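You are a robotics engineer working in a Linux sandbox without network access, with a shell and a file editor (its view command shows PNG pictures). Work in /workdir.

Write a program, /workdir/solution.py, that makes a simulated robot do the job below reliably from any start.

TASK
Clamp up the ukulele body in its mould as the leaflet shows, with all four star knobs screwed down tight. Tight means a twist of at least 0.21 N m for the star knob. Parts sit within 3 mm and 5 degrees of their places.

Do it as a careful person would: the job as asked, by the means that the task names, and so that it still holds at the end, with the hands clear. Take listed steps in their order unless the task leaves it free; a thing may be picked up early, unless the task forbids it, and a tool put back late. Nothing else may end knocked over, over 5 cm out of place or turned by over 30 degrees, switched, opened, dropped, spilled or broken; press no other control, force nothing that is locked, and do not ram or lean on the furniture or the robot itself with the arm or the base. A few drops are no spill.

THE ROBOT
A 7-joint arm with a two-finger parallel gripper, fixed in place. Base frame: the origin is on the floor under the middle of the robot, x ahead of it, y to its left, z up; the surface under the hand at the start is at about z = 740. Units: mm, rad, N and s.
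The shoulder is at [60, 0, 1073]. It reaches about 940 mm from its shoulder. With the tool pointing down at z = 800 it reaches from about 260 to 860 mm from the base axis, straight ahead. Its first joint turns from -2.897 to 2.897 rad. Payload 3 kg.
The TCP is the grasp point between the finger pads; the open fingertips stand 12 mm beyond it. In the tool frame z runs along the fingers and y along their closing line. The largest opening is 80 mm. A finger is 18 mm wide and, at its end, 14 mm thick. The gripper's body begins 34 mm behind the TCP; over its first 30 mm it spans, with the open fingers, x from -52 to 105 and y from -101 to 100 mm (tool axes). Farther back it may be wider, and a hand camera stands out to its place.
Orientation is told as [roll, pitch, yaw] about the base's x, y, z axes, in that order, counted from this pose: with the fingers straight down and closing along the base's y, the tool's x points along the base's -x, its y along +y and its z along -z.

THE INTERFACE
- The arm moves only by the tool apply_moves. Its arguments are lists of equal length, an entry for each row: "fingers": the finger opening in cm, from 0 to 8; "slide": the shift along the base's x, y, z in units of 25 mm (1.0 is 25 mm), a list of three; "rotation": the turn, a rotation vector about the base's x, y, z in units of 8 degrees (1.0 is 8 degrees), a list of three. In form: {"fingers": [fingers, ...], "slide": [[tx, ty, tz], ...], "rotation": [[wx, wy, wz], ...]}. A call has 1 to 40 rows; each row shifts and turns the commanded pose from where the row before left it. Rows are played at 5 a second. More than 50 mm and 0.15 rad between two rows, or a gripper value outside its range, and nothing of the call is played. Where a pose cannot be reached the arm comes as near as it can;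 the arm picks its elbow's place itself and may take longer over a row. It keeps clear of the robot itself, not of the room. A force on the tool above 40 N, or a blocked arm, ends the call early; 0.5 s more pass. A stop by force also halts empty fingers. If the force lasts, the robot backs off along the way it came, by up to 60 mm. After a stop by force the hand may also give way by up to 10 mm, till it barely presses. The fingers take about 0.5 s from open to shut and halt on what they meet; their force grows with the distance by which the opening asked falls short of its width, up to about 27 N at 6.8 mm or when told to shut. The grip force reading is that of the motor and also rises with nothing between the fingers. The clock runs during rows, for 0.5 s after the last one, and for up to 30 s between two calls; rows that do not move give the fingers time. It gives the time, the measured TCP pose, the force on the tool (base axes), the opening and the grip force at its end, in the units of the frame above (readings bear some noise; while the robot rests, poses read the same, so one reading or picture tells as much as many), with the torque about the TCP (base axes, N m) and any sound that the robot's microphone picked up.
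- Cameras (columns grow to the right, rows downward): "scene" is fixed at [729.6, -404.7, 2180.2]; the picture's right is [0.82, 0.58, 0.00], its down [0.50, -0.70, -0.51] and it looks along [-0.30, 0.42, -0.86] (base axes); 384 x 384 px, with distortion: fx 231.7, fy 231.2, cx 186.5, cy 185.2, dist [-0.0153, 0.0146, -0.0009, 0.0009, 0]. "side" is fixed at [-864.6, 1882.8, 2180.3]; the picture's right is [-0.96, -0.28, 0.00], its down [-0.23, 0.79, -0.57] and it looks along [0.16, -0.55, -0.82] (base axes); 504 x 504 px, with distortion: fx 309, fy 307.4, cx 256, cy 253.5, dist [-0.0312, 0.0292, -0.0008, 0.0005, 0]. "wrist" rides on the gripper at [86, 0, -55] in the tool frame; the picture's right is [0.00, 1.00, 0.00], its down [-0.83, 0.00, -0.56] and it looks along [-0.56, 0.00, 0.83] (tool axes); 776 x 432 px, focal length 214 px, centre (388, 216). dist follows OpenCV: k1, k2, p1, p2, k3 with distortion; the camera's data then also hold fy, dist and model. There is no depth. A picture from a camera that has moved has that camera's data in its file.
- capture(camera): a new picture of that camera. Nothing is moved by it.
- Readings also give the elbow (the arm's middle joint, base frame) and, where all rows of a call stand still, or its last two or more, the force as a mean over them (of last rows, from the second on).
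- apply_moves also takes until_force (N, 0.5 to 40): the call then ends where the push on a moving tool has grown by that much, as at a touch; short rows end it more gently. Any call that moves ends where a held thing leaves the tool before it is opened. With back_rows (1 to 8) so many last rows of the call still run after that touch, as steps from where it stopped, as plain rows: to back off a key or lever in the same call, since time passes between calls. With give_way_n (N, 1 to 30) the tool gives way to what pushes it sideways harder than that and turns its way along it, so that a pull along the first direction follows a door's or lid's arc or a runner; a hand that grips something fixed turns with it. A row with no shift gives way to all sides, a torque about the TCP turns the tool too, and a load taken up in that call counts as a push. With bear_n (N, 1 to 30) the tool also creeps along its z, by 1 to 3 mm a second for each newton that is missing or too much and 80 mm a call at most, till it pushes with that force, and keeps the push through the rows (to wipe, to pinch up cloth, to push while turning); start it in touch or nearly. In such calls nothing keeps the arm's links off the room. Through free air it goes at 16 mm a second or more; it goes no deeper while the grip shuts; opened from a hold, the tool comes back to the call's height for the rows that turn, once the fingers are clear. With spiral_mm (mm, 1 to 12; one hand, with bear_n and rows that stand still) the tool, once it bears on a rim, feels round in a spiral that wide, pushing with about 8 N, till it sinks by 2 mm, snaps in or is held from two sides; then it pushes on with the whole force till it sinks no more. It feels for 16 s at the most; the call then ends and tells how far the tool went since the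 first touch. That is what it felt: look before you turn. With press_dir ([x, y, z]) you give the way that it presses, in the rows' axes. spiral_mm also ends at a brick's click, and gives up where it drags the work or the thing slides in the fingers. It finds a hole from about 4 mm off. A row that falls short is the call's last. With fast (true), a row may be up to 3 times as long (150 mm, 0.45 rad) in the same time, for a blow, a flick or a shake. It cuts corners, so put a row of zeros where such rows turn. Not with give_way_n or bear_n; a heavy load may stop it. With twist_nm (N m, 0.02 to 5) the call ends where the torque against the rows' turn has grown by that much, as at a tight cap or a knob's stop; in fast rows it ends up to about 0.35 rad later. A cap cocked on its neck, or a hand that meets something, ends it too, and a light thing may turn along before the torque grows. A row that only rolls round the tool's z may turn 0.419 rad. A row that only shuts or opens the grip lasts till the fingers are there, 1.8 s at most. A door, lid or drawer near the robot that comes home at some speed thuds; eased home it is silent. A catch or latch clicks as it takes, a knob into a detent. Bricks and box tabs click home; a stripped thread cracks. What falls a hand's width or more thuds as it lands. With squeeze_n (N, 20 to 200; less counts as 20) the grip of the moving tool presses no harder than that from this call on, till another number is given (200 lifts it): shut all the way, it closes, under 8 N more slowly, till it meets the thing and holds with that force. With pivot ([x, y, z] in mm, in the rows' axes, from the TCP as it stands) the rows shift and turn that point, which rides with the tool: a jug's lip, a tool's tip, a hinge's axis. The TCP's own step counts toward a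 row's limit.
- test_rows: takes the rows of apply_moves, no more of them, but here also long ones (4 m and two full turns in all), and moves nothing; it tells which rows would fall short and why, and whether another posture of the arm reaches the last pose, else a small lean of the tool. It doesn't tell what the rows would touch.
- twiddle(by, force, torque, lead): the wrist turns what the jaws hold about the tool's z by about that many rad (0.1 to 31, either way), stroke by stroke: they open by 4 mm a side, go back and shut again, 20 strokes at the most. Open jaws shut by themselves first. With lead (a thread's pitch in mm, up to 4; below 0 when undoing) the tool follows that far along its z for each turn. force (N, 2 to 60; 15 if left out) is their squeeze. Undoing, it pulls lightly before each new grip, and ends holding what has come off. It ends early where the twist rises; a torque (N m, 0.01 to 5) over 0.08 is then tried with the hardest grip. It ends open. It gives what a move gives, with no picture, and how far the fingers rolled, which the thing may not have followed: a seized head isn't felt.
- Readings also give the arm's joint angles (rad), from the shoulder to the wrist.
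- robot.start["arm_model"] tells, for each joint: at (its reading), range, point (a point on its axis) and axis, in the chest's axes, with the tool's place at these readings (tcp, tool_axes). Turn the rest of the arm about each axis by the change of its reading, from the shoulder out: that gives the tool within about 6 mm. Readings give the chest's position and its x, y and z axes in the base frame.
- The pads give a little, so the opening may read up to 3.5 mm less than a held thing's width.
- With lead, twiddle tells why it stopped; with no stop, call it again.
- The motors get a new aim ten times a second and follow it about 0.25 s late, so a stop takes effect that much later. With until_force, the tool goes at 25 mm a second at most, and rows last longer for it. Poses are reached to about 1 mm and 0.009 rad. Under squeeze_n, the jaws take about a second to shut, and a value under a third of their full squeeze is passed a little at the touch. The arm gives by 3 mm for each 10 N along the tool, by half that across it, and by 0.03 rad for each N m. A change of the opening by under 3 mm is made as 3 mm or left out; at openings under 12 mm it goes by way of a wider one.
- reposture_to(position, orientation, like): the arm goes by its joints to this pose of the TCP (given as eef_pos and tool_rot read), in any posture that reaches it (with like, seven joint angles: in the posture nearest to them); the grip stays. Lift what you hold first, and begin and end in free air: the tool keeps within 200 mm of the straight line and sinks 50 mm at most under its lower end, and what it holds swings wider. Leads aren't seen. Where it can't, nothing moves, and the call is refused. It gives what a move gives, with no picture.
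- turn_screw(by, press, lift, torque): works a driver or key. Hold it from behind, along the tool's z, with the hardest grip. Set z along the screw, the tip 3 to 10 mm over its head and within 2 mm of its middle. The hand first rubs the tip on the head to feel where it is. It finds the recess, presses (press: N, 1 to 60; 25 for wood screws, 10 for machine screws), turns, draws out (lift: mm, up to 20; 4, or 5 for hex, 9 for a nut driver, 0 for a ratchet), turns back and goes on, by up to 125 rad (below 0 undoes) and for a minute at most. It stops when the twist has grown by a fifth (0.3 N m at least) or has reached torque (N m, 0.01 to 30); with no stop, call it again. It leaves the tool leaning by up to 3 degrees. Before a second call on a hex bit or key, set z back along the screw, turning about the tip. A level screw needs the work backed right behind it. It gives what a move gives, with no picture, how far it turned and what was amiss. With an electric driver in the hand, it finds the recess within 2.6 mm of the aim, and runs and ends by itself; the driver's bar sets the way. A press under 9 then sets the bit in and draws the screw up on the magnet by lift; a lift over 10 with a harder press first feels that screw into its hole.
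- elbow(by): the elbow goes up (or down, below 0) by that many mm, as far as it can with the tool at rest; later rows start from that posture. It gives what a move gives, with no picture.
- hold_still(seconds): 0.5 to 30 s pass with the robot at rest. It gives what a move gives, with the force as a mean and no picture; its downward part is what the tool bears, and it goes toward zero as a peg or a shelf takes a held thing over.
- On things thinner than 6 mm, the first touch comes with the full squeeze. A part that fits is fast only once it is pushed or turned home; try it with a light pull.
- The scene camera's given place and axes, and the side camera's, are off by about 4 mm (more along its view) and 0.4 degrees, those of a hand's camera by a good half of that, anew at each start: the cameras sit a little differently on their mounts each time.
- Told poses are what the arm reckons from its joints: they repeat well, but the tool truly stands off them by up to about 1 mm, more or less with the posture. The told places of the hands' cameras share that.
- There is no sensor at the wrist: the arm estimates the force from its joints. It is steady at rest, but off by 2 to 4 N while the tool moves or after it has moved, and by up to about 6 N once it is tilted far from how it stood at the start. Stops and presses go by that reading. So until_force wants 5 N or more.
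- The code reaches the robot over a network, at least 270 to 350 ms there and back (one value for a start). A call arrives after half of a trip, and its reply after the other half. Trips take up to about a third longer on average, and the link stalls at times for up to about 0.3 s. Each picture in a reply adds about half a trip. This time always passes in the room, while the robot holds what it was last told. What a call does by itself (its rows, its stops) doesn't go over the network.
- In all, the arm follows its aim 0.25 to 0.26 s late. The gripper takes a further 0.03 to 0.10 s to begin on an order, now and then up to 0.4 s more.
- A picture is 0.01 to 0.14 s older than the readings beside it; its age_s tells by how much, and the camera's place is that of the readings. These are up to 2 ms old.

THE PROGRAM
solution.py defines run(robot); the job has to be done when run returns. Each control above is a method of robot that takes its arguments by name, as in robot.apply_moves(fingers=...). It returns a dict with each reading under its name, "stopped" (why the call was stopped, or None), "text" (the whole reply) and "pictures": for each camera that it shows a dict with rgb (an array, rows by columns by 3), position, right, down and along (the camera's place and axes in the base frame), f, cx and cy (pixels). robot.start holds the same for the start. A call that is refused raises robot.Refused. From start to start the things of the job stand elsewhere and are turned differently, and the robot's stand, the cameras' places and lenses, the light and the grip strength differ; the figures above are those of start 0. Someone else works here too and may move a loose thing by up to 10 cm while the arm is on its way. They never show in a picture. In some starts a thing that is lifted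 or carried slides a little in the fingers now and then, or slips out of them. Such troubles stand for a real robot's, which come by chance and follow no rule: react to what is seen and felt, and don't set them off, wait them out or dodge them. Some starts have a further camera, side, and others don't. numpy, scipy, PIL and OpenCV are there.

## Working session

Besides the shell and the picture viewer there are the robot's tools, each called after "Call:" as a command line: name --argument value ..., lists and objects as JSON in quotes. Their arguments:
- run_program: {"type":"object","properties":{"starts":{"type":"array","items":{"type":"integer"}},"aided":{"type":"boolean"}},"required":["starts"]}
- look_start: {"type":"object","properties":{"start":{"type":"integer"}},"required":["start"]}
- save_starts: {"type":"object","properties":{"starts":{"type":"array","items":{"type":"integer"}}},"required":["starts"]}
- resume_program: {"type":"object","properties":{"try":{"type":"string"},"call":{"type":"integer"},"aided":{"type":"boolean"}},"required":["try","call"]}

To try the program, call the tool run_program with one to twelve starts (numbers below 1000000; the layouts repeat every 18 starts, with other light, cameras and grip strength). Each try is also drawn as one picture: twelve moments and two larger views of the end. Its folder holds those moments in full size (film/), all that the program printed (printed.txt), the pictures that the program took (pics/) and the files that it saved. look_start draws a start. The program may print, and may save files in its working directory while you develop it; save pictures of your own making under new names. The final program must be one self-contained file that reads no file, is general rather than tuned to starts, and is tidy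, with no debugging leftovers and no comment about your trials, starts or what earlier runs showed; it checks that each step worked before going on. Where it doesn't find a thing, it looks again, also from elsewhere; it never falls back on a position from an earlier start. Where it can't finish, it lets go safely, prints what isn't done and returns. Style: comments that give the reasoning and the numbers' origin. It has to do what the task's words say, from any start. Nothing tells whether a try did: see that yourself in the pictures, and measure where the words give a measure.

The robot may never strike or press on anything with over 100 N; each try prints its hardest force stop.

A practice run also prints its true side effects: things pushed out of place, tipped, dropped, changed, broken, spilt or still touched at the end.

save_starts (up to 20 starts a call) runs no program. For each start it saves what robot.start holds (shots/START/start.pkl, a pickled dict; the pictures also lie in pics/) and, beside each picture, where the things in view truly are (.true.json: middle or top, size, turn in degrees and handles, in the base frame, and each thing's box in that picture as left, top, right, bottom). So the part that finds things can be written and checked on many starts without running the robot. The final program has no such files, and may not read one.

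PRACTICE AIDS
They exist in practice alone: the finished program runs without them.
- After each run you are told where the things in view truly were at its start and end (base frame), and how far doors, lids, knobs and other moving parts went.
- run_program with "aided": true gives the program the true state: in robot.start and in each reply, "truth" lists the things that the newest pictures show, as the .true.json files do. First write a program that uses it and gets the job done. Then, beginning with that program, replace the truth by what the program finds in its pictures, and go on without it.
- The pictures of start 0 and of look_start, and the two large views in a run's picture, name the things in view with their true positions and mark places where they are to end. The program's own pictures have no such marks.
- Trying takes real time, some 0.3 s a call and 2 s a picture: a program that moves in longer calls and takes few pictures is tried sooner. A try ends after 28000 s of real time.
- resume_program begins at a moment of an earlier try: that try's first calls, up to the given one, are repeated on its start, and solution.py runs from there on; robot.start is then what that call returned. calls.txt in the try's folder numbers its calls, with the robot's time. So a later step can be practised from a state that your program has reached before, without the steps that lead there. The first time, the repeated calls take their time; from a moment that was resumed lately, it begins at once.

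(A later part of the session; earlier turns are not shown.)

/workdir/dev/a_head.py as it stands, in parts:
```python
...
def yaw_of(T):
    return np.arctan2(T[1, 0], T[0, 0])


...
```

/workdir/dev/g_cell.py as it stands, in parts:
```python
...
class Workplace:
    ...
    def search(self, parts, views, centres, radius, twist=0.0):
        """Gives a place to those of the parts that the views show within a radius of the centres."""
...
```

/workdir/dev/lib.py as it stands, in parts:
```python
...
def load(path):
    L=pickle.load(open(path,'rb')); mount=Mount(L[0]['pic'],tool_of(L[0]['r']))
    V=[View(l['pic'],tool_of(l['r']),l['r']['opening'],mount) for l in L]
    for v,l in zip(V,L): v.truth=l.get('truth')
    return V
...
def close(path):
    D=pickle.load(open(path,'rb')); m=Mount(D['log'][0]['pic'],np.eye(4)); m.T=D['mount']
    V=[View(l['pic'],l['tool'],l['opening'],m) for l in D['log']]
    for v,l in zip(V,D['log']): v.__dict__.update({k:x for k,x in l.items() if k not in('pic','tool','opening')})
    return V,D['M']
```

View /tmp/v.png

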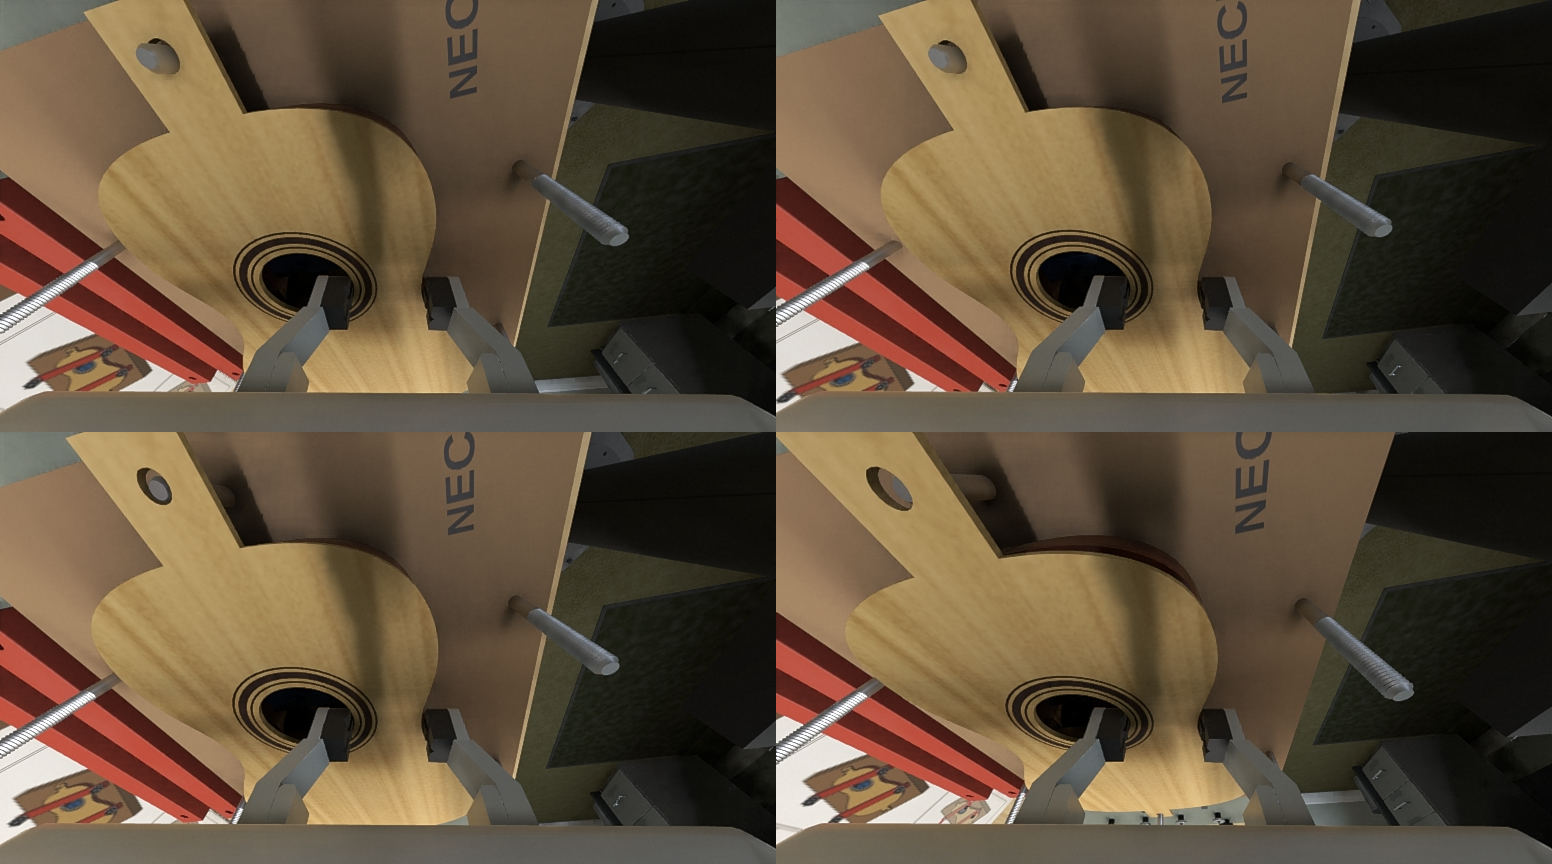

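```bash
cd /workdir && sed -n 1,101p dev/c_parts.py | grep -n -i -B1 -A8 "SOUNDBOARD\|PINS\b" | head -70; grep -n -i -A8 "soundboard" dev/c_zkit.py | head -40
```

```text
3-# mould's middle at floor level, y towards TAIL and x towards the clamp bars.
4:# A part's own origin is its middle; sides and soundboard share the cavity's x, y.
5-# ----------------------------------------------------------------------------
6-BENCH, BOARD, FLOOR, RIM = 740.0, 752.7, 762.4, 798.2      # tops of bench, workboard, cavity floor, mould
7-PIN_TOP, RIM_PIN_TOP, STUD_TOP = 776.4, 823.0, 846.0
8-THREAD, PITCH = 5.7, 1.0      # a knob slips down its M6 stud to this height above its seat
9-SIDE_TOP = FLOOR + 50
10-BAR_TOP = SIDE_TOP + 2.5 + 16
11-LEDGES = np.array([FLOOR, RIM, SIDE_TOP + 2.5, BAR_TOP])      # where a thing may come to lie in or on the mould
12-BOARD_X, BOARD_Y = (-138.0, 232.0), 460.0
13-STUDS = [(x, y) for y in (56.0, -74.0) for x in (103.0, -103.0)]
14:NECK_PIN, TAIL_PIN, WAIST_PINS, RIM_PINS = -100.1, 104.1, -26.4, 134.0
15-# Half of the cavity's outline, from neck to tail.
16-CAVITY_POINTS = [(0, -117.2), (19.9, -116.4), (39.6, -111.5), (52.9, -102.9), (60.3, -89.9), (62.2, -77),
17-                 (60.3, -61.2), (54.4, -44.3), (51.1, -25), (54.7, -8.3), (64.7, 8), (76.3, 26.8), (83.2, 44.6),
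18-                 (84.7, 60), (81.9, 78), (72.3, 95.4), (57.3, 107.3), (39.8, 113.6), (20, 116.6), (0, 117.2)]
19-POCKETS = [(50.6, -80.0), (43.2, -8.0), (73.3, 55.0)]      # inner end (x) and middle (y) of each
20-
21-
22-def body_outline(outwards=0.0, n=48):
--
35-    shape += [Prism(circle(x, y, 6, 8), RIM, STUD_TOP, lines="u") for x, y in STUDS]
36:    shape += [Prism(circle(0, y, 6, 8), RIM, RIM_PIN_TOP, lines="") for y in (-RIM_PINS, RIM_PINS)]
37:    pins = [(0, NECK_PIN), (0, TAIL_PIN), (25, WAIST_PINS), (-25, WAIST_PINS)]
38:    return shape + [Prism(circle(x, y, 4, 8), FLOOR, PIN_TOP, lines="") for x, y in pins]
39-
40-
41-def side_shape(hand):
42-    """A bent side for the +x (hand 1) or -x (hand -1) half: 2.4 thick, 0.5 inside the cavity."""
43-    outer, inner = body_outline(-0.5)[:49], body_outline(-2.9)[:49]
44-    outer[[0, -1], 0] = inner[[0, -1], 0] = 0.5
45-    shape = [Prism(np.vstack([outer, inner[::-1]]) * [hand, 1], -25, 25)]
46-    for x, y in POCKETS:
--
53-
54:def soundboard_shape():
55-    half = body_outline(1.2)[:49]
56-    half = half[half[:, 0] > 15]
57-    half = np.vstack([[12, -145], [12, -118.1], half, [12, 118.1], [12, 145]])
58:    holes = [circle(0, -44, 44, 28), circle(0, RIM_PINS, 6.6, 12), circle(0, -RIM_PINS, 6.6, 12)]
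59-    return [Prism(np.vstack([half, half[::-1] * [-1, 1]]), -1.25, 1.25, holes=holes, lines="t")]
60-
61-
62-MOULD = mould_shape()
63-WORKBOARD = [box(*BOARD_X, -BOARD_Y, BOARD_Y, BENCH, BOARD)]
64:SOUNDBOARD = soundboard_shape()
65-BAR = [brick(234, 24, 16, holes=[circle(-103, 0, 7.8, 12), circle(103, 0, 7.8, 12)])]
66-WASHER = [Prism(circle(0, 0, 22, 24), -1.5, 1.5, holes=[circle(0, 0, 6.6, 12)], lines="t")]
67-
68-NECK_BLOCK = [brick(43.6, 21.7, 49, holes=[circle(0, 0, 6.6, 12)])]
69-TAIL_BLOCK = [brick(35.8, 14, 49, holes=[circle(0, 0, 6.4, 12)])]
70-SPREADER = [brick(95.6, 18.6, 24, holes=[circle(x, 0, 7, 12) for x in (-25, 25)])]
71-LOBES = 13.6 + 1.6 * np.cos(np.arange(36) * np.pi / 3)      # six lobes, one of them on the x axis
72-KNOB = [Prism(circle(0, 0, 2, 36) * LOBES[:, None], -2, 9.5, holes=[circle(0, 0, 6.2, 12)]),
--
84-
85:# The workboard has fixed rests for bars, braces, soundboard and washers. Those of the soundboard
86-# are drawn 1.5 low, because a fingertip has to come right down to one of them.
87-BAR_HOMES = [flat(x, 0, 786.7, np.pi / 2) for x in (157, 209)]
88-WASHER_HOMES = [flat(-58 + 70 * k, 382, 764.2) for k in range(4)]
89-RESTS = ([box(x - 17, x + 17, y - 8, y + 8, BOARD, 778.7, lines="t") for x in (157, 209) for y in (-70, 70)]
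90-         + [box(x - 4, x + 4, -440, -416, BOARD, 760.8, lines="t") for x in (-81, 15, 112.5, 181.5)]
91-         + [box(135, 159, y - 4, y + 4, BOARD, 760.8, lines="t") for y in (-375, -315)]
92-         + [box(x - 5, x + 5, 233, 303, BOARD, 765.1, lines="t") for x in (-38, 62)]
93-         + [Prism(circle(*T[:2, 3], 10), BOARD, 762.7, lines="t") for T in WASHER_HOMES])
143:def soundboard():
144-    # One finger goes into the sound hole and the other to the waist, where the two edges are nearest.
145-    # Each flat pad bridges a hollow edge and so stands off it a little. A rest runs under the hole's
146-    # edge, so the fingertips end level with the underside; higher still if it lies on the bare bench.
147-    grips = []
148-    for hand, (z, cost) in itertools.product((1, -1), ((10.5, 0), (11.7, 3))):
149-        closing = unit([hand * 52.7, 11.5, 0])
150-        grips += from_above(np.array([0, -44, z]) + 37.4 * closing, closing, 34.6, cost)
151:    return Part("soundboard", SOUNDBOARD, flat(32, 268, 767.9, np.pi / 2), flat(0, 0, SIDE_TOP + 1.25), turns(1),
152-                grips, RIM_PIN_TOP - SIDE_TOP, 18)
153-
154-
155-def bar(home, y):
156-    # Held 10 mm off its middle, so that the camera sees the nearer hole: nothing else tells how it sits
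157-    # lengthwise. The second grip keeps the hand's body higher, where the leaflet stands close.
158-    grips = [Grip((-10, 0, z), Y, 24, cost=cost) for z, cost in ((7.5, 0), (12, 0.7))]
159-    return Part("clamp bar", BAR, home, flat(0, y, BAR_TOP - 8), turns(2, True), grips, STUD_TOP - BAR_TOP + 16, 40,
--
190:             brace("medium brace", 115, flat(147, -428, 765.8), -80), soundboard(),
191-             bar(BAR_HOMES[0], 56), bar(BAR_HOMES[1], -74)]
192-            + [washer(home, *stud) for home, stud in zip(WASHER_HOMES, STUDS)] + [knob(*stud) for stud in STUDS])
193-
194-
```

```bash
cd /workdir && sed -n 69,81p runs/057_start238/log.txt | cut -c1-200; python3 - <<'P'
exec(open('/workdir/dev/lib.py').read())
from PIL import Image
D=pickle.load(open('runs/057_start238/close.pkl','rb')); L=D['log']; M=D['M']
for k in range(38,53):
    t={x['name']:x for x in (L[k]['truth'] or [])}
    print(k+1,[(n[:6],t[n]['centre'],t[n]['yaw'],t[n]['tilt']) for n in ('long brace',) if n in t], np.round(L[k]['tool'][:3,3]))
W=Image.new('RGB',(1552,864))
for i,k in enumerate((40,41,43,50)): W.paste(Image.fromarray(L[k]['pic']['rgb']),(776*(i%2),432*(i//2)))
W.save('/tmp/v.png')
P
grep -n -A22 "^def brace" dev/c_zkit.py; sed -n 44,52p dev/c_parts.py
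```

```text
[38 c156 523s] plan long brace stops 0 cost 1.37 grip [0.  0.  8.5] [0. 1. 0.] tilt [0. 0.]
[39 c159 527s]   refit long brace [ 0.23  0.08 -0.3  -0.   -0.05 -0.09] 0.97
[39 c162 528s]   gripped 6.3 [-1.3 -0.9  0.9] [ 0.01  0.45  0.31 -0.17 -0.35  0.15]
[40 c166 534s]   held [ 0.26  0.25 -0.11] [ 0.14 -0.42  0.07] 0.96 6.3
[40 c166 535s]   mould [ 0.1  -0.25  0.16] [0.06 0.07 0.03] 0.96
[41 c170 539s]   held [-0.    0.07 -0.03] [ 0.07  0.19 -0.04] 0.96 6.3
[41 c170 539s]   enter 0 None [-1.   0.2  2.2] heights -3.59 -2.17 [-0.15 -0.26  6.62 -0.27  0.49  0.4 ]
[41 c171 541s]    STOP apply_moves stopped in row 2: the force on the tool changed by as much as was asked; the commanded pose now lies on the row's line, as far along as the tool got [578.2, 74.4, 81
[41 c171 541s]   down stopped in row 2:  [-1.4 -0.3  0.8] [ 0.15 -0.46  3.12 -0.27  0.49  0.4 ]
[42 c175 544s]   refit long brace [-0.11 -0.4   0.04  0.    0.02  0.39] 0.97
[42 c175 544s]   refit long brace [-0.51  0.07 -0.85 -0.05  1.13  0.04] 0.95
[42 c175 544s] == long brace 0.97 0.95 [-0.11 -0.4   0.04  0.    0.02  0.39] [-0.36 -0.39  2.27 -0.32  1.62  0.44]
[42 c175 546s] plan short brace stops 0 cost 1.49 grip [0.  0.  8.5] [-0. -1. -0.] tilt [0. 0.]
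39 [('long b', [545.0, -408.0, 766.0], -90.0, 0)] [ 545. -407.  825.]
40 [('long b', [577.0, 76.0, 828.0], -90.0, 0)] [578.  76. 836.]
41 [('long b', [578.0, 74.0, 814.0], -90.0, 1)] [578.  75. 822.]
42 [('long b', [578.0, 74.0, 811.0], -90.0, 4)] [579.  75. 864.]
43 [('long b', [578.0, 74.0, 811.0], -90.0, 4)] [ 726. -325.  824.]
44 [('long b', [578.0, 74.0, 811.0], -90.0, 4)] [577.  12. 837.]
45 [('long b', [578.0, 74.0, 811.0], -90.0, 4)] [578.  12. 822.]
46 [('long b', [578.0, 74.0, 811.0], -90.0, 4)] [579.  12. 862.]
47 [('long b', [578.0, 74.0, 811.0], -90.0, 4)] [ 691. -408.  824.]
48 [('long b', [578.0, 74.0, 811.0], -90.0, 4)] [544. -60. 835.]
49 [('long b', [578.0, 74.0, 811.0], -90.0, 4)] [544. -59. 823.]
50 [('long b', [579.0, 74.0, 811.0], -90.0, 4)] [544. -60. 822.]
51 [('long b', [579.0, 74.0, 811.0], -90.0, 4)] [542. -60. 861.]
52 [('long b', [579.0, 74.0, 811.0], -90.0, 4)] [646. 252. 829.]
53 [('long b', [579.0, 74.0, 811.0], -90.0, 4)] [540. -16. 843.]
134:def brace(name, length, home, y):
135-    # The fingertips stay just above the rests. At the medium brace's middle the neck block is in their way.
136-    grips = [g for off in (0, -34, 34) for g in from_above((off, 0, 8.5), Y, 7, abs(off) / 20, LEANS)]
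137-    for grip in grips:      # the camera should face the longer end
138-        grip.cost += grip.T[0, 0] * grip.T[0, 3] > 0
139-    return Part(name, [brick(length, 7, 10)], home, flat(0, y, SIDE_TOP - 5.6), turns(2, True), grips, 9.5, 20,
140-                (Z, Y, X), [(pose(), (length, 7, 10), axis) for axis in (1, 2)])
141-
142-
143-def soundboard():
144-    # One finger goes into the sound hole and the other to the waist, where the two edges are nearest.
145-    # Each flat pad bridges a hollow edge and so stands off it a little. A rest runs under the hole's
146-    # edge, so the fingertips end level with the underside; higher still if it lies on the bare bench.
147-    grips = []
148-    for hand, (z, cost) in itertools.product((1, -1), ((10.5, 0), (11.7, 3))):
149-        closing = unit([hand * 52.7, 11.5, 0])
150-        grips += from_above(np.array([0, -44, z]) + 37.4 * closing, closing, 34.6, cost)
151-    return Part("soundboard", SOUNDBOARD, flat(32, 268, 767.9, np.pi / 2), flat(0, 0, SIDE_TOP + 1.25), turns(1),
152-                grips, RIM_PIN_TOP - SIDE_TOP, 18)
153-
154-
155-def bar(home, y):
156-    # Held 10 mm off its middle, so that the camera sees the nearer hole: nothing else tells how it sits
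    outer[[0, -1], 0] = inner[[0, -1], 0] = 0.5
    shape = [Prism(np.vstack([outer, inner[::-1]]) * [hand, 1], -25, 25)]
    for x, y in POCKETS:
        for y0, y1, top in ((y - 7.5, y - 4, 23.9), (y + 4, y + 7.5, 23.9), (y - 4, y + 4, 14.4)):
            wall = np.interp([y0, y1], inner[:, 1], inner[:, 0]) + 0.5
            outline = np.array([[x, y0], [wall[0], y0], [wall[1], y1], [x, y1]])
            shape.append(Prism(outline * [hand, 1], 8.2, top, lines="t" if top > 20 else ""))
    return shape
```

View /tmp/v.png

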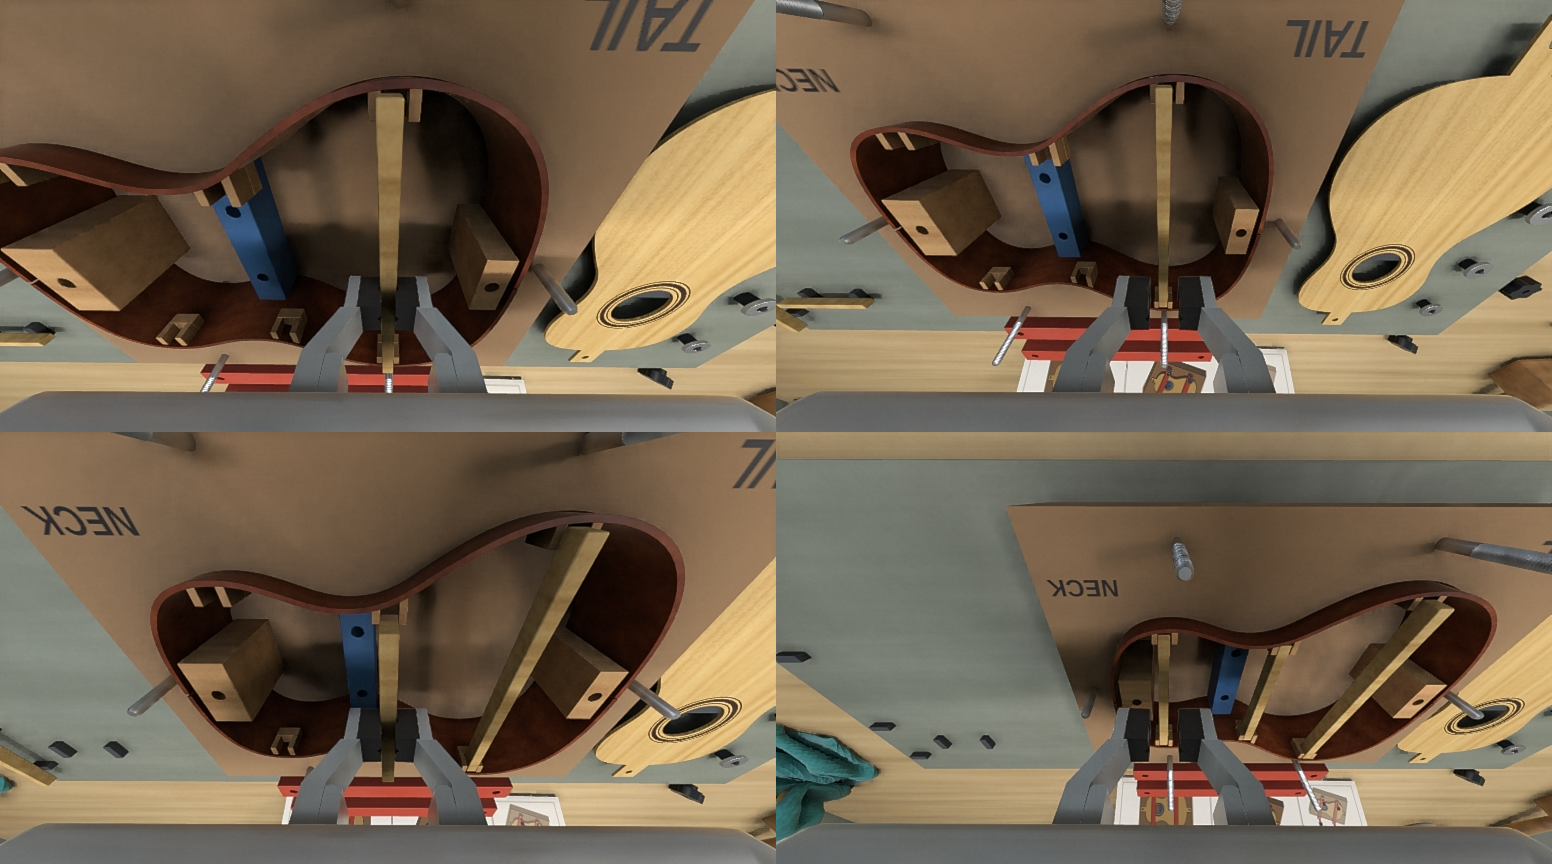

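```bash
cd /workdir && cat dev/lib.py | head -20; python3 - <<'P'
import glob,re,collections
out=collections.defaultdict(list)
for r in sorted(glob.glob('/workdir/runs/05[2-7]_*/log.txt')):
    name=None
    for line in open(r):
        m=re.search(r'\] plan (.*) stops',line)
        if m: name=m.group(1)
        m=re.search(r'  down (None|stopped).*\] \[(.*)\]',line)
        if m: out[name].append((m.group(1)!='None',float(m.group(2).split()[2]),r[-14:-8]))
for n,v in out.items():
    print(n,len(v),'free max',max([z for s,z,_ in v if not s],default=None),'stopped',sorted([(round(z,1),r[-3:]) for s,z,r in v if s])[-8:],sum(s for s,_,_ in v))
P
echo; grep "STOP.*40 N" -B6 -A3 runs/057_start250/log.txt | cut -c1-260
```

```text
import time
import glob,os,pickle,sys,json
_g=globals(); say=print; import numpy as np; DEG=np.array([1,1,1,57.3,57.3,57.3])
for _f in sorted(glob.glob('/workdir/dev/[a-w]_*.py')):
    exec(compile(open(_f).read(),_f,'exec'),_g)
np.set_printoptions(precision=2,suppress=True,linewidth=170)
def tool_of(r): return pose(r['eef_pos'],Rotation.from_euler('xyz',r['tool_rot']).as_matrix()@DOWN)
def load(path):
    L=pickle.load(open(path,'rb')); mount=Mount(L[0]['pic'],tool_of(L[0]['r']))
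    V=[View(l['pic'],tool_of(l['r']),l['r']['opening'],mount) for l in L]
    for v,l in zip(V,L): v.truth=l.get('truth')
    return V
def grid(ims,n):
    ims=list(ims)
    while len(ims)%n: ims.append(ims[0]*0)
    return np.vstack([np.hstack(ims[k:k+n]) for k in range(0,len(ims),n)])
def show(v,C,w,h,s,bodies=(),gamma=.7,others=(),past_hand=True,spacing=2.0,pts=None,text=None):
    c=v.project(np.array(C,float))
    M=np.array([[1/s,0,c[0]-w/2/s],[0,1/s,c[1]-h/2/s]])
    im=cv2.warpAffine(np.ascontiguousarray(v.rgb[:,:,::-1]),M,(w,h),flags=cv2.INTER_CUBIC|cv2.WARP_INVERSE_MAP)
washer 142 free max 6.57 stopped [] 0
bent side 72 free max 1.91 stopped [] 0
neck block 36 free max 1.35 stopped [] 0
tail block 36 free max 1.16 stopped [(0.6, '236'), (0.7, '192'), (0.8, '219'), (1.0, '251'), (1.1, '185'), (1.2, '216'), (1.2, '220'), (2.2, '246')] 10
waist spreader 36 free max 1.55 stopped [(0.3, '185'), (0.3, '241')] 2
long brace 37 free max 3.49 stopped [(3.1, '238'), (3.2, '248'), (3.3, '242'), (3.4, '181'), (3.4, '183'), (3.6, '219'), (4.3, '220'), (7.1, '247')] 9
short brace 36 free max 1.91 stopped [] 0
medium brace 46 free max 4.53 stopped [(5.1, '182'), (5.2, '182'), (6.2, '184'), (6.2, '184'), (6.5, '184'), (6.5, '184'), (6.8, '184'), (6.9, '184')] 10
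soundboard 35 free max 1.44 stopped [] 0
clamp bar 70 free max 2.7 stopped [] 0
star knob 140 free max 7.57 stopped [(6.6, '221'), (6.6, '248'), (6.6, '248'), (6.7, '216'), (6.7, '216'), (6.7, '217'), (6.8, '219'), (7.0, '234')] 56

[110 c632 1312s]     stroke None [-0.01 -0.17 -0.12] [-3.2 -0.9  2.2] 25.8 [0.15 2.99 0.98]
[110 c636 1323s]     stroke None [-0.33 -0.09 -0.14] [-0.8 -3.4  1. ] 25.8 [0.15 2.99 0.99]
[111 c641 1328s]   knob [ 1.1  -1.79  3.29 -0.13 -0.03 -0.72] 0.89
[111 c645 1336s]     stroke None [-0.15 -0.09 -0.12] [-1.  -3.5  1.6] 25.8 [0.16 2.99 1.  ]
[111 c649 1347s]     stroke None [-0.09 -0.09 -0.06] [-3.7 -2.5  3.4] 25.8 [0.14 2.99 1.  ]
[111 c653 1358s]     stroke None [ 0.04 -0.07 -0.13] [-4.5  1.8  0.4] 25.8 [0.14 2.99 0.99]
[111 c656 1362s]    STOP apply_moves stopped in row 1: the force on the tool passed its limit at 40 N (the readings are from after the stop); the commanded pose is now the measured one [375.0, -5.4, 852.3] [-1.4, 0.5, -0.3]
[111 c657 1366s]     stroke None [ 0.37  0.01 -0.1 ] [-2.5 -3.8  0.3] 25.8 [-0.21  2.99 -0.99]
[112 c662 1370s]   knob [ 0.13 -2.21  2.04 -0.26 -0.03 -0.77] 0.9
[112 c666 1383s]     stroke None [-0.06 -0.16 -0.11] [-8.9 -1.1  3. ] 25.8 [-0.85  2.24  0.17]
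```

```bash
cd /workdir && n=$(grep -n "TROUBLE" runs/057_start248/log.txt | head -1 | cut -d: -f1); sed -n "$((n-3)),$((n+50))p" runs/057_start248/log.txt | grep -v "  held\|review\|guesses" | cut -c1-170; echo; grep "TROUBLE\|plan\|found\|== " runs/057_start248/log.txt | sed -n '/TROUBLE/,$p' | sed -n 5,36p | cut -c1-130
```

```text
[23 c77 399s]   refit bent side [-0.01  0.36  0.62  0.09 -0.   -0.12] 0.92
[23 c80 401s]   gripped 2.1 [-1.5 -0.6  0.4] [ 0.56  0.25  0.48 -0.05  0.16  0.27]
[23 c81 402s]    STOP apply_moves stopped in row 6: the held thing left the tool; the commanded pose is now the measured one [536.5, -135.1, 827.3] [-2.0, 0.7, -3.7]
[23 c81 402s] TROUBLE a part slipped from the fingers 0.0 [   8.87 -205.75  827.3 ] hest axes: [[1.0, 0.0, 0.0001], [0.0, 1.0, 0.0], [-0.0001, 0.0, 1.0]] | stopped in row
[23 c81 402s] hunt bent side 0 [  -1.34 -227.56  752.7 ]
[26 c90 519s] found bent side 0.95 at [   0.1 -226.9  777.7] up [-0.  0.  1.] x [ 0. -1. -0.]
[26 c90 519s] plan bent side stops 0 cost 1.99 grip [-63.8    9.69  26.5 ] [-0.84 -0.55 -0.  ] tilt [0. 0.]
[27 c93 527s]   refit bent side [-0.24 -0.08  0.62  0.07 -0.03 -0.13] 0.91
[27 c96 529s]   gripped 2.1 [-1.4 -1.3 -1. ] [ 0.11 -0.49 -0.5   0.23  0.1   0.37]
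[28 c100 538s]   mould [-0.07 -0.33 -0.05] [-0.04  0.02 -0.02] 0.96
[29 c106 552s]   enter 0 None [-2.1  0.6  0.4] heights -4.51 -4.17 [ 0.09  0.39 31.5  -0.07 -0.05  0.26]
[29 c107 557s]   down None [-2.8 -0.8 -0.9] [ 0.49  0.09  0.6  -0.07 -0.05  0.26]
[30 c111 560s]   refit bent side [ 0.52  0.14 -0.14  0.   -0.    0.17] 0.84
[30 c111 560s]   refit bent side [-0.48  0.06 -0.78  0.01  0.05 -0.05] 0.84
[30 c111 560s] == bent side 0.84 0.84 [ 0.52  0.14 -0.14  0.   -0.    0.17] [ 0.52  0.16 -0.19 -0.06  0.    0.21]
[30 c111 563s] plan neck block stops 0 cost 2.1 grip [ 0.  -4.5 26.5] [1. 0. 0.] tilt [0.1 0. ]
[31 c114 566s]   refit neck block [-0.69  0.18  0.22  0.21 -0.09 -0.24] 0.98
[31 c117 568s]   gripped 43.4 [-1.8 -1.6 -1. ] [-0.41 -0.09 -0.61  0.22  0.04  0.05]
[32 c121 573s]   mould [0.09 0.25 0.22] [ 0.02 -0.04 -0.02] 0.96
[33 c125 577s]   enter 0 None [ 0.5  1.5 -0.6] heights -4.18 -4.04 [ 0.22 -0.43  9.89  0.33 -0.03 -0.28]
[33 c126 577s]   down None [-2.5 -1.5  0.2] [ 0.17 -0.16  0.44 -0.18  0.09 -0.28]
[34 c130 581s]   refit neck block [ 0.06 -0.54 -0.19  0.02  0.    0.06] 0.88
[34 c130 581s]   refit neck block [-0.31 -0.05 -0.86  0.6   0.4   0.79] 0.88
[34 c130 581s] == neck block 0.88 0.88 [ 0.06 -0.54 -0.19  0.02  0.    0.06] [-0.14 -0.21 -0.43  0.42  0.49  0.51]
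[34 c130 661s] plan tail block stops 2 cost 12.22 grip [ 0.   12.93 10.49] [-1. -0. -0.] tilt [36. 36.]
[35 c133 672s]   refit tail block [-0.36 -0.64  0.57  0.   -0.01 -0.24] 0.95
[35 c136 674s]   gripped 35.3 [-2.7 -0.1 -4.2] [-0.07 -0.17  0.2   0.08 -0.34 -0.04]
[36 c142 681s]   set down None [-1.1 -2.9  3.3] [ 0.68  0.06  1.07 -0.14 -0.06  0.29]
[37 c146 684s]   refit tail block [ 0.94 -0.03  0.36  0.03 -0.03  0.24] 0.97
[37 c146 697s] plan tail block stops 1 cost 6.48 grip [ 0.   12.26  2.43] [1. 0. 0.] tilt [54. 36.]
[38 c149 700s]   refit tail block [ 0.07 -0.1   0.43  0.11  0.18 -0.08] 0.82
[38 c152 702s]   gripped 35.3 [-0.1 -3.5  2.4] [-0.21  0.16  0.52 -0.3   0.17  0.03]
[39 c158 709s]   set down None [-2.7  0.5 -0.9] [-0.23  0.    0.71 -0.01 -0.17  0.29]
[40 c162 711s]   refit tail block [ 0.82  0.09  0.14 -0.06  2.7   0.23] 0.97
[40 c162 712s] plan tail block stops 0 cost 1.99 grip [ 0.   4.5 26.5] [1. 0. 0.] tilt [0. 0.]
[41 c165 714s]   refit tail block [-0.92 -0.18  1.03 -0.03  0.02  0.46] 0.95
[41 c168 716s]   gripped 35.3 [-2.5 -1.3 -0.3] [ 0.15  0.13  0.37  0.15 -0.19 -0.14]
[42 c172 721s]   mould [-0.21  0.04  0.4 ] [-0.02 -0.03 -0.08] 0.98
[43 c176 725s]   enter 0 None [-1.3 -0.3  0.4] heights -3.5 -3.3 [-0.22 -0.48 10.6   0.46 -0.13  0.03]
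[43 c177 726s]   down None [-1.6 -1.4  0.3] [-0.42 -0.18  1.1   0.46 -0.13  0.03]
[44 c181 728s]   refit tail block [-0.28  0.04  0.39  0.02 -0.03  0.  ] 0.96
[44 c181 728s]   refit tail block [ 0.17 -0.25 -0.01 -0.05 -0.03 -0.19] 0.96
[44 c181 728s] == tail block 0.96 0.96 [-0.28  0.04  0.39  0.02 -0.03  0.  ] [-0.25 -0.43  1.09  0.42 -0.16 -0.16]
[44 c181 732s] plan waist spreader stops 0 cost 1.85 grip [ 0.  0. 12.] [0. 1. 0.] tilt [0. 0.]

[30 c111 563s] plan neck block stops 0 cost 2.1 grip [ 0.  -4.5 26.5] [1. 0. 0.] tilt [0.1 0. ]
[34 c130 581s] == neck block 0.88 0.88 [ 0.06 -0.54 -0.19  0.02  0.    0.06] [-0.14 -0.21 -0.43  0.42  0.49  0.51]
[34 c130 661s] plan tail block stops 2 cost 12.22 grip [ 0.   12.93 10.49] [-1. -0. -0.] tilt [36. 36.]
[37 c146 697s] plan tail block stops 1 cost 6.48 grip [ 0.   12.26  2.43] [1. 0. 0.] tilt [54. 36.]
[40 c162 712s] plan tail block stops 0 cost 1.99 grip [ 0.   4.5 26.5] [1. 0. 0.] tilt [0. 0.]
[44 c181 728s] == tail block 0.96 0.96 [-0.28  0.04  0.39  0.02 -0.03  0.  ] [-0.25 -0.43  1.09  0.42 -0.16 -0.16]
[44 c181 732s] plan waist spreader stops 0 cost 1.85 grip [ 0.  0. 12.] [0. 1. 0.] tilt [0. 0.]
[48 c202 752s] == waist spreader 0.97 0.97 [ 0.07 -0.09 -0.19  0.    0.04 -0.21] [ 0.25 -0.02 -0.37  0.34  0.16 -0.25]
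[48 c202 754s] plan long brace stops 0 cost 1.39 grip [0.  0.  8.5] [0. 1. 0.] tilt [0. 0.]
[53 c227 779s] == long brace 0.97 0.96 [-0.06  0.52 -0.   -0.    0.01 -0.1 ] [ 0.3   0.47  1.84 -0.09  1.69 -0.05]
[53 c227 780s] plan short brace stops 0 cost 1.44 grip [0.  0.  8.5] [0. 1. 0.] tilt [0. 0.]
[58 c252 806s] == short brace 0.97 0.94 [-0.73  0.39 -0.29 -0.   -0.01  0.16] [ 1.44  0.46 -1.9   0.51 -4.57  0.22]
[58 c252 807s] plan medium brace stops 0 cost 5.57 grip [-34.    0.    8.5] [-0. -1. -0.] tilt [0. 0.]
[62 c271 822s] == medium brace 0.97 0.97 [-0.33 -0.2  -0.4  -0.    0.02 -0.07] [-0.43 -0.2  -2.59 -0.47 -1.91 -0.13]
[62 c271 822s] plan soundboard stops 0 cost 4.17 grip [-36.54 -36.03  10.5 ] [-0.98  0.21  0.  ] tilt [0. 0.]
[66 c290 842s] == soundboard 0.96 0.97 [ 0.89  0.11 -0.44  0.04  0.06  0.1 ] [ 0.97  0.1  -0.49  0.05  0.16  0.09]
[66 c290 843s] plan clamp bar stops 0 cost 2.41 grip [-10.   0.  12.] [0. 1. 0.] tilt [0. 0.]
[70 c310 860s] == clamp bar 0.91 0.95 [-0.75 -0.32 -0.68  0.01 -0.03 -0.16] [ 1.14 -0.25 -1.77  0.53 -1.19 -0.18]
[70 c310 881s] plan clamp bar stops anyhow cost 3.31 grip [10.37 -0.76 10.89] [-0.42  0.91 -0.  ] tilt [30. 30.]
[73 c326 903s] plan clamp bar stops 0 cost 2.38 grip [-10.   0.  12.] [0. 1. 0.] tilt [0. 0.]
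[82 c377 1009s] TROUBLE the clamp bar doesn't go in 23.4 [-10.63 -74.12 863.1 ]  | joints allow a turn about the tool's z of: [2.0
[84 c387 1016s] plan clamp bar stops 0 cost 2.38 grip [-10.   0.  12.] [0. 1. 0.] tilt [0. 0.]
[93 c438 1119s] TROUBLE the clamp bar doesn't go in 23.4 [-10.43 -73.42 862.7 ]  | joints allow a turn about the tool's z of: [2.0
[95 c448 1127s] plan clamp bar stops 0 cost 2.38 grip [-10.   0.  12.] [0. 1. 0.] tilt [0. 0.]
[104 c499 1238s] TROUBLE the clamp bar doesn't go in 23.4 [ -9.03 -74.12 862.6 ]  | joints allow a turn about the tool's z of: [2.
[106 c509 1247s] plan clamp bar stops 0 cost 2.38 grip [-10.   0.  12.] [0. 1. 0.] tilt [0. 0.]
[115 c560 1345s] TROUBLE the clamp bar doesn't go in 23.4 [ -9.23 -73.82 862.5 ]  | joints allow a turn about the tool's z of: [2.
[117 c570 1353s] plan clamp bar stops 0 cost 2.38 grip [-10.   0.  12.] [0. 1. 0.] tilt [0. 0.]
[126 c621 1445s] TROUBLE the clamp bar doesn't go in 23.4 [ -9.43 -74.12 862.5 ]  | joints allow a turn about the tool's z of: [2.
[128 c631 1452s] plan clamp bar stops 0 cost 2.38 grip [-10.   0.  12.] [0. 1. 0.] tilt [0. 0.]
[137 c682 1582s] TROUBLE the clamp bar doesn't go in 23.4 [ -9.13 -73.92 862.8 ]  | joints allow a turn about the tool's z of: [2.
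[139 c692 1593s] plan clamp bar stops 0 cost 2.38 grip [-10.   0.  12.] [0. 1. 0.] tilt [0. 0.]
```

```bash
cd /workdir && cat > dev/t73.py <<'P'
exec(open('/workdir/dev/lib.py').read())
import re
for r in sorted(glob.glob('runs/057_*')):
    D=pickle.load(open(r+'/close.pkl','rb')); L=D['log']; txt=open(r+'/log.txt').read(); s=r[-3:]
    for n in ('long brace','short brace','medium brace'):
        k=int(re.findall(r'\[(\d+) c\d+ \d+s\] == '+n,txt)[-1])-1
        s+=' | '+' '.join('%d/%d'%(t['centre'][2],t['tilt']) for j in (k-1,k,k+4) for t in L[j]['truth'] if t['name']==n)
    print(s)
D=pickle.load(open('runs/057_start248/close.pkl','rb')); L=D['log']; M=D['M']; print(M[:3,3],np.degrees(yaw_of(M)))
for k in list(range(73,82)):
    l=L[k]; H=l['parts'][10][1]
    if H is None: continue
    T=l['tool']@H
    print(k+1,T[:3,3],round(np.degrees(yaw_of(T)),1),[(t['centre'],t['yaw'],t['tilt']) for t in l['truth'] if t['name']=='clamp bar' and np.linalg.norm(t['centre']-T[:3,3])<30],[(t['centre'],t['yaw']) for t in l['truth'] if t['name']=='body mould'])
from PIL import Image
W=Image.new('RGB',(1552,432))
for i,k in enumerate((74,76)): W.paste(Image.fromarray(L[k]['pic']['rgb']),(776*i,0))
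W.save('/tmp/v.png')
P
python3 dev/t73.py; grep "^\[7[5-9] \|^\[8[0-2] " runs/057_start248/log.txt | grep "mould\|enter" | cut -c1-150; grep "enter" runs/057_start248/log.txt | sed -n '/^\[17[0-9]\|^\[18[0-9]/p' | head -8 | cut -c1-130
```

```text
234 | 813/1 806/0 806/0 | 813/1 806/0 806/0 | 814/1 806/0 806/0
236 | 814/1 806/0 806/0 | 813/0 806/0 806/0 | 815/1 811/8
237 | 814/1 806/0 806/0 | 812/1 806/0 806/0 | 813/1 806/0 806/0
238 | 814/1 811/4 811/4 | 813/0 806/0 806/0 | 814/1 806/0 806/0
241 | 813/1 806/0 806/0 | 812/0 806/0 806/0 | 812/0 806/0 806/0
242 | 814/1 811/4 806/0 | 813/1 806/0 806/0 | 814/1 806/0
245 | 814/1 811/4 811/4 | 812/2 806/0 806/0 | 813/1 806/0 806/0
246 | 813/1 806/0 806/0 | 813/1 806/0 806/0 | 812/1 806/0 806/0
247 | 816/0 811/6 811/6 | 812/1 806/0 806/0 | 813/0 806/0
248 | 814/1 811/6 806/0 | 813/1 806/0 806/0 | 813/1 806/0 806/0
250 | 815/1 811/4 806/0 | 813/1 806/0 806/0 | 813/1 806/0
251 | 813/1 806/0 806/0 | 813/0 806/0 806/0 | 813/1 806/0 806/0
[527.32  70.63  -0.  ] 0.08337294620199173
75 [527.26  -3.56 862.86] 0.3 [([521.0, -4.0, 866.0], -90.0, 0)] []
76 [528.26  -2.73 853.8 ] 0.2 [([522.0, -4.0, 855.0], -90.0, 0)] []
77 [528.28  -2.73 853.74] 0.2 [([522.0, -4.0, 854.0], -90.0, 0)] []
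78 [528.79  -2.53 853.83] 0.1 [([522.0, -3.0, 854.0], -90.0, 0)] []
79 [528.07  -3.12 853.73] 0.1 [([522.0, -4.0, 854.0], -90.0, 0)] []
80 [528.79  -2.79 853.68] -0.2 [([522.0, -4.0, 854.0], -90.0, 0)] []
81 [528.08  -2.58 853.65] -0.2 [([522.0, -3.0, 854.0], -90.0, 0)] []
82 [529.04  -2.73 853.77] -0.2 [([523.0, -3.0, 854.0], -90.0, 0)] []
[75 c336 912s]   mould [0.16 0.33 0.12] [0.06 0.04 0.  ] 0.95
[76 c340 916s]   enter 0 stopped in row 2:  [-1.1 -0.4 -0.4] heights -0.52 0.09 [ 0.64  0.34 30.88 -0.13  0.14  0.07]
[77 c346 930s]   enter 1.0 None [-0.3 -0.1  5.9] heights -0.58 0.14 [ 0.66  0.33 30.88 -0.12  0.16  0.07]
[78 c352 947s]   enter 1.5 None [-1.6  0.8  5.9] heights -0.18 0.0 [ 1.17  0.54 31.01 -0.08  0.04  0.01]
[79 c358 961s]   enter 1.0 None [-0.1 -1.   4.7] heights -0.47 0.11 [ 0.45 -0.06 30.92 -0.08  0.13  0.03]
[80 c364 977s]   enter 2.0 None [-0.6  0.7  6.6] heights -0.3 0.14 [ 1.17  0.27 31.02 -0.18  0.09 -0.27]
[81 c370 992s]   enter 1.5 None [-1.6  0.   6.2] heights -0.27 -0.0 [ 0.46  0.5  30.96 -0.08  0.06 -0.25]
[82 c376 1007s]   enter 2.5 None [0.2 1.3 6.7] heights -0.54 0.16 [ 1.42  0.34 30.91  0.15  0.16 -0.24]
[170 c864 1916s]   enter 2.5 None [0.5 0.1 6.4] heights -0.63 -0.03 [ 0.59  0.32 30.77 -0.21  0.12  0.12]
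[175 c889 1944s]   enter 0 stopped in row 2:  [-0.6 -2.2 -0.5] heights -0.55 0.27 [ 0.71 -0.24 30.96  0.04  0.2  -0.14]
[176 c895 1959s]   enter 1.0 None [-0.9  0.5  5.6] heights -0.51 -0.03 [ 0.83  0.25 30.83  0.06  0.11 -0.25]
[177 c901 1979s]   enter 1.5 None [-0.4  0.8  6.7] heights -0.67 0.2 [ 1.44  0.89 30.86 -0.21  0.19  0.17]
[178 c907 1998s]   enter 1.0 None [-3.  -1.3  6.4] heights -0.42 0.09 [ 0.29  0.53 30.94 -0.07  0.12  0.28]
[179 c913 2017s]   enter 2.0 None [-0.2 -2.6  8.2] heights -0.41 0.24 [ 1.3  -0.   31.02 -0.06  0.15  0.15]
[180 c919 2035s]   enter 1.5 None [-0.4  0.6  6.6] heights -0.53 0.08 [ 1.47  0.45 30.87  0.15  0.13 -0.36]
[181 c925 2053s]   enter 2.5 None [-0.7 -1.5  7.3] heights -0.2 0.03 [ 1.58  0.24 31.02  0.15  0.04  0.15]
```

View /tmp/v.png

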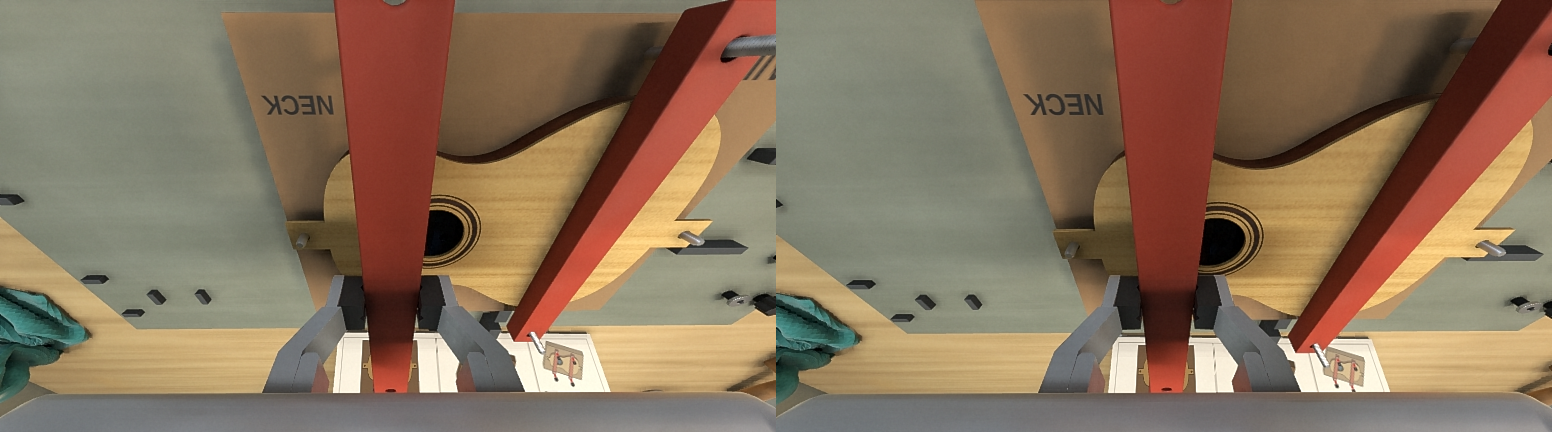

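```bash
cd /workdir && grep "TROUBLE\|found\|== " runs/057_start248/log.txt | sed -n '/^\[18[0-9]/,$p' | head -5 | cut -c1-110; grep -n -A3 "def fold_left" dev/e_arm.py; echo; grep "TROUBLE\|plan\|found\|== \|STOP.*40 N" runs/057_start251/log.txt | sed -n '/TROUBLE/,$p' | sed 's/ grip .* tilt/ tilt/' | cut -c1-105 | head -34
```

```text
[181 c926 2055s] TROUBLE the clamp bar doesn't go in 23.4 [-10.63 -74.22 862.5 ]  | joints allow a turn about 
[191 c979 2145s] == clamp bar 0.92 0.85 [-0.1   0.96 -0.52 -0.01 -0.08 -0.05] [ 4.8   1.09 -1.75  0.59 -0.93 -
[195 c998 2165s] == washer 0.87 0.83 [-0.67 -0.14 -0.06  0.   -0.01 -0.  ] [-1.58 -0.13  1.38 -0.04  0.08  0.2
[200 c1023 2199s] == washer 0.91 0.91 [-0.42 -0.1  -0.08  0.    0.    0.  ] [-0.81 -0.08  0.8   0.28  1.04  0.
[204 c1042 2214s] == washer 0.79 0.83 [-0.27  0.3  -0.05 -0.   -0.01 -0.  ] [-0.35  0.32  0.12 -0.36 -0.89 -0.
71:    def fold_left(self, q):
72-        """How far the elbow is from being folded up to its stop."""
73-        return self.range[3, 1] - q[3]
74-

[75 c339 832s] TROUBLE a part slipped from the fingers 0.0 [-72.42 142.67 889.6 ] 1.0, 0.0001, 0.0], [-0.
[78 c348 841s] found washer 0.96 at [-56.3 185.7 754.2] up [-0.  0.  1.] x [ 1.    0.01 -0.  ]
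[78 c348 842s] plan washer stops 0 cost 11.22 tilt [0. 0.]
[79 c354 848s]    STOP apply_moves stopped in row 1: the force on the tool passed its limit at 40 N (the 
[79 c356 850s] TROUBLE the fingers didn't get hold of the washer 31.1 [-61.14 188.77 805.1 ] 's z of: [1.
[82 c365 862s] found washer 0.96 at [-56.  185.6 754.2] up [ 0. -0.  1.] x [-0.75  0.66  0.  ]
[82 c365 865s] plan washer stops 0 cost 10.44 tilt [0. 0.]
[91 c416 998s] TROUBLE the washer doesn't go in 19.2 [-102.18   55.45  857.  ] 's z of: [2.967, -2.793] |
[93 c426 1009s] plan washer stops 0 cost 3.64 tilt [0.1 0. ]
[100 c463 1067s] == washer 0.82 0.83 [-0.47 -0.84 -0.03 -0.   -0.01 -0.  ] [-2.27 -0.93  2.15 -0.22  0.24
[100 c463 1068s] plan washer stops 0 cost 3.24 tilt [0. 0.]
[104 c482 1085s] == washer 0.78 0.77 [-0.99  0.12 -0.22 -0.   -0.01  0.  ] [-1.45  0.17  0.38 -0.69 -0.59
[104 c482 1086s] plan washer stops 0 cost 4.96 tilt [0. 0.]
[113 c533 1189s] TROUBLE the washer doesn't go in 20.6 [-105.02  -73.95  857.6 ] l's z of: [1.92, -4.538]
[115 c543 1199s] plan washer stops 0 cost 4.99 tilt [0.1 0. ]
[119 c562 1219s] == washer 0.76 0.76 [-0.74  0.12 -0.11 -0.   -0.01  0.  ] [-1.98  0.05  1.5  -0.61  1.04
[123 c574 1228s] plan star knob stops 0 cost 1.75 tilt [0. 0.]
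[132 c625 1361s] TROUBLE the star knob doesn't go in 25.5 [103.72  57.15 865.6 ] 's z of: [3.491, -3.491]
[134 c635 1371s] plan star knob stops 0 cost 1.83 tilt [0. 0.]
[143 c686 1518s] TROUBLE the star knob doesn't go in 25.9 [103.32  56.15 863.7 ]  [3.491, -3.491] | chest
[145 c696 1531s] plan star knob stops 0 cost 1.8 tilt [0. 0.]
[154 c747 1669s] TROUBLE the star knob doesn't go in 25.9 [103.42  56.05 864.6 ]  [3.491, -3.491] | chest
[156 c757 1679s] plan star knob stops 0 cost 1.79 tilt [0. 0.]
[165 c808 1811s] TROUBLE the star knob doesn't go in 25.9 [103.92  55.75 864.9 ] , -3.665] | chest positi
[165 c810 1815s] TROUBLE the arm didn't get where it was sent 25.5 [  16.48 -300.89  794.8 ] 's z of: [3.
[167 c820 1824s] plan star knob stops 0 cost 1.8 tilt [0. 0.]
[176 c871 1955s] TROUBLE the star knob doesn't go in 25.9 [103.42  55.05 864.6 ]  [3.491, -3.491] | chest
[178 c881 1968s] plan star knob stops 0 cost 1.83 tilt [0. 0.]
[187 c932 2103s] TROUBLE the star knob doesn't go in 25.9 [102.92  55.65 864.  ]  [3.491, -3.491] | chest
[189 c942 2114s] plan star knob stops 0 cost 1.79 tilt [0. 0.]
[199 c997 2245s] == star knob 0.95 0.95 [-1.01 -0.17  0.05  0.   -0.01  0.87] [-1.23 -0.57  0.6  -0.13 -0
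[201 c1047 2335s] plan star knob stops 0 cost 2.49 tilt [0. 0.]
[202 c1050 2337s] TROUBLE the star knob isn't where it was 35.0 [ 79.23 484.84 807.21] : [283.9, 230.0, 1
[205 c1061 2350s] found star knob 0.94 at [138.6 542.2 749.5] up [0. 0. 1.] x [0.6 0.8 0. ]
```

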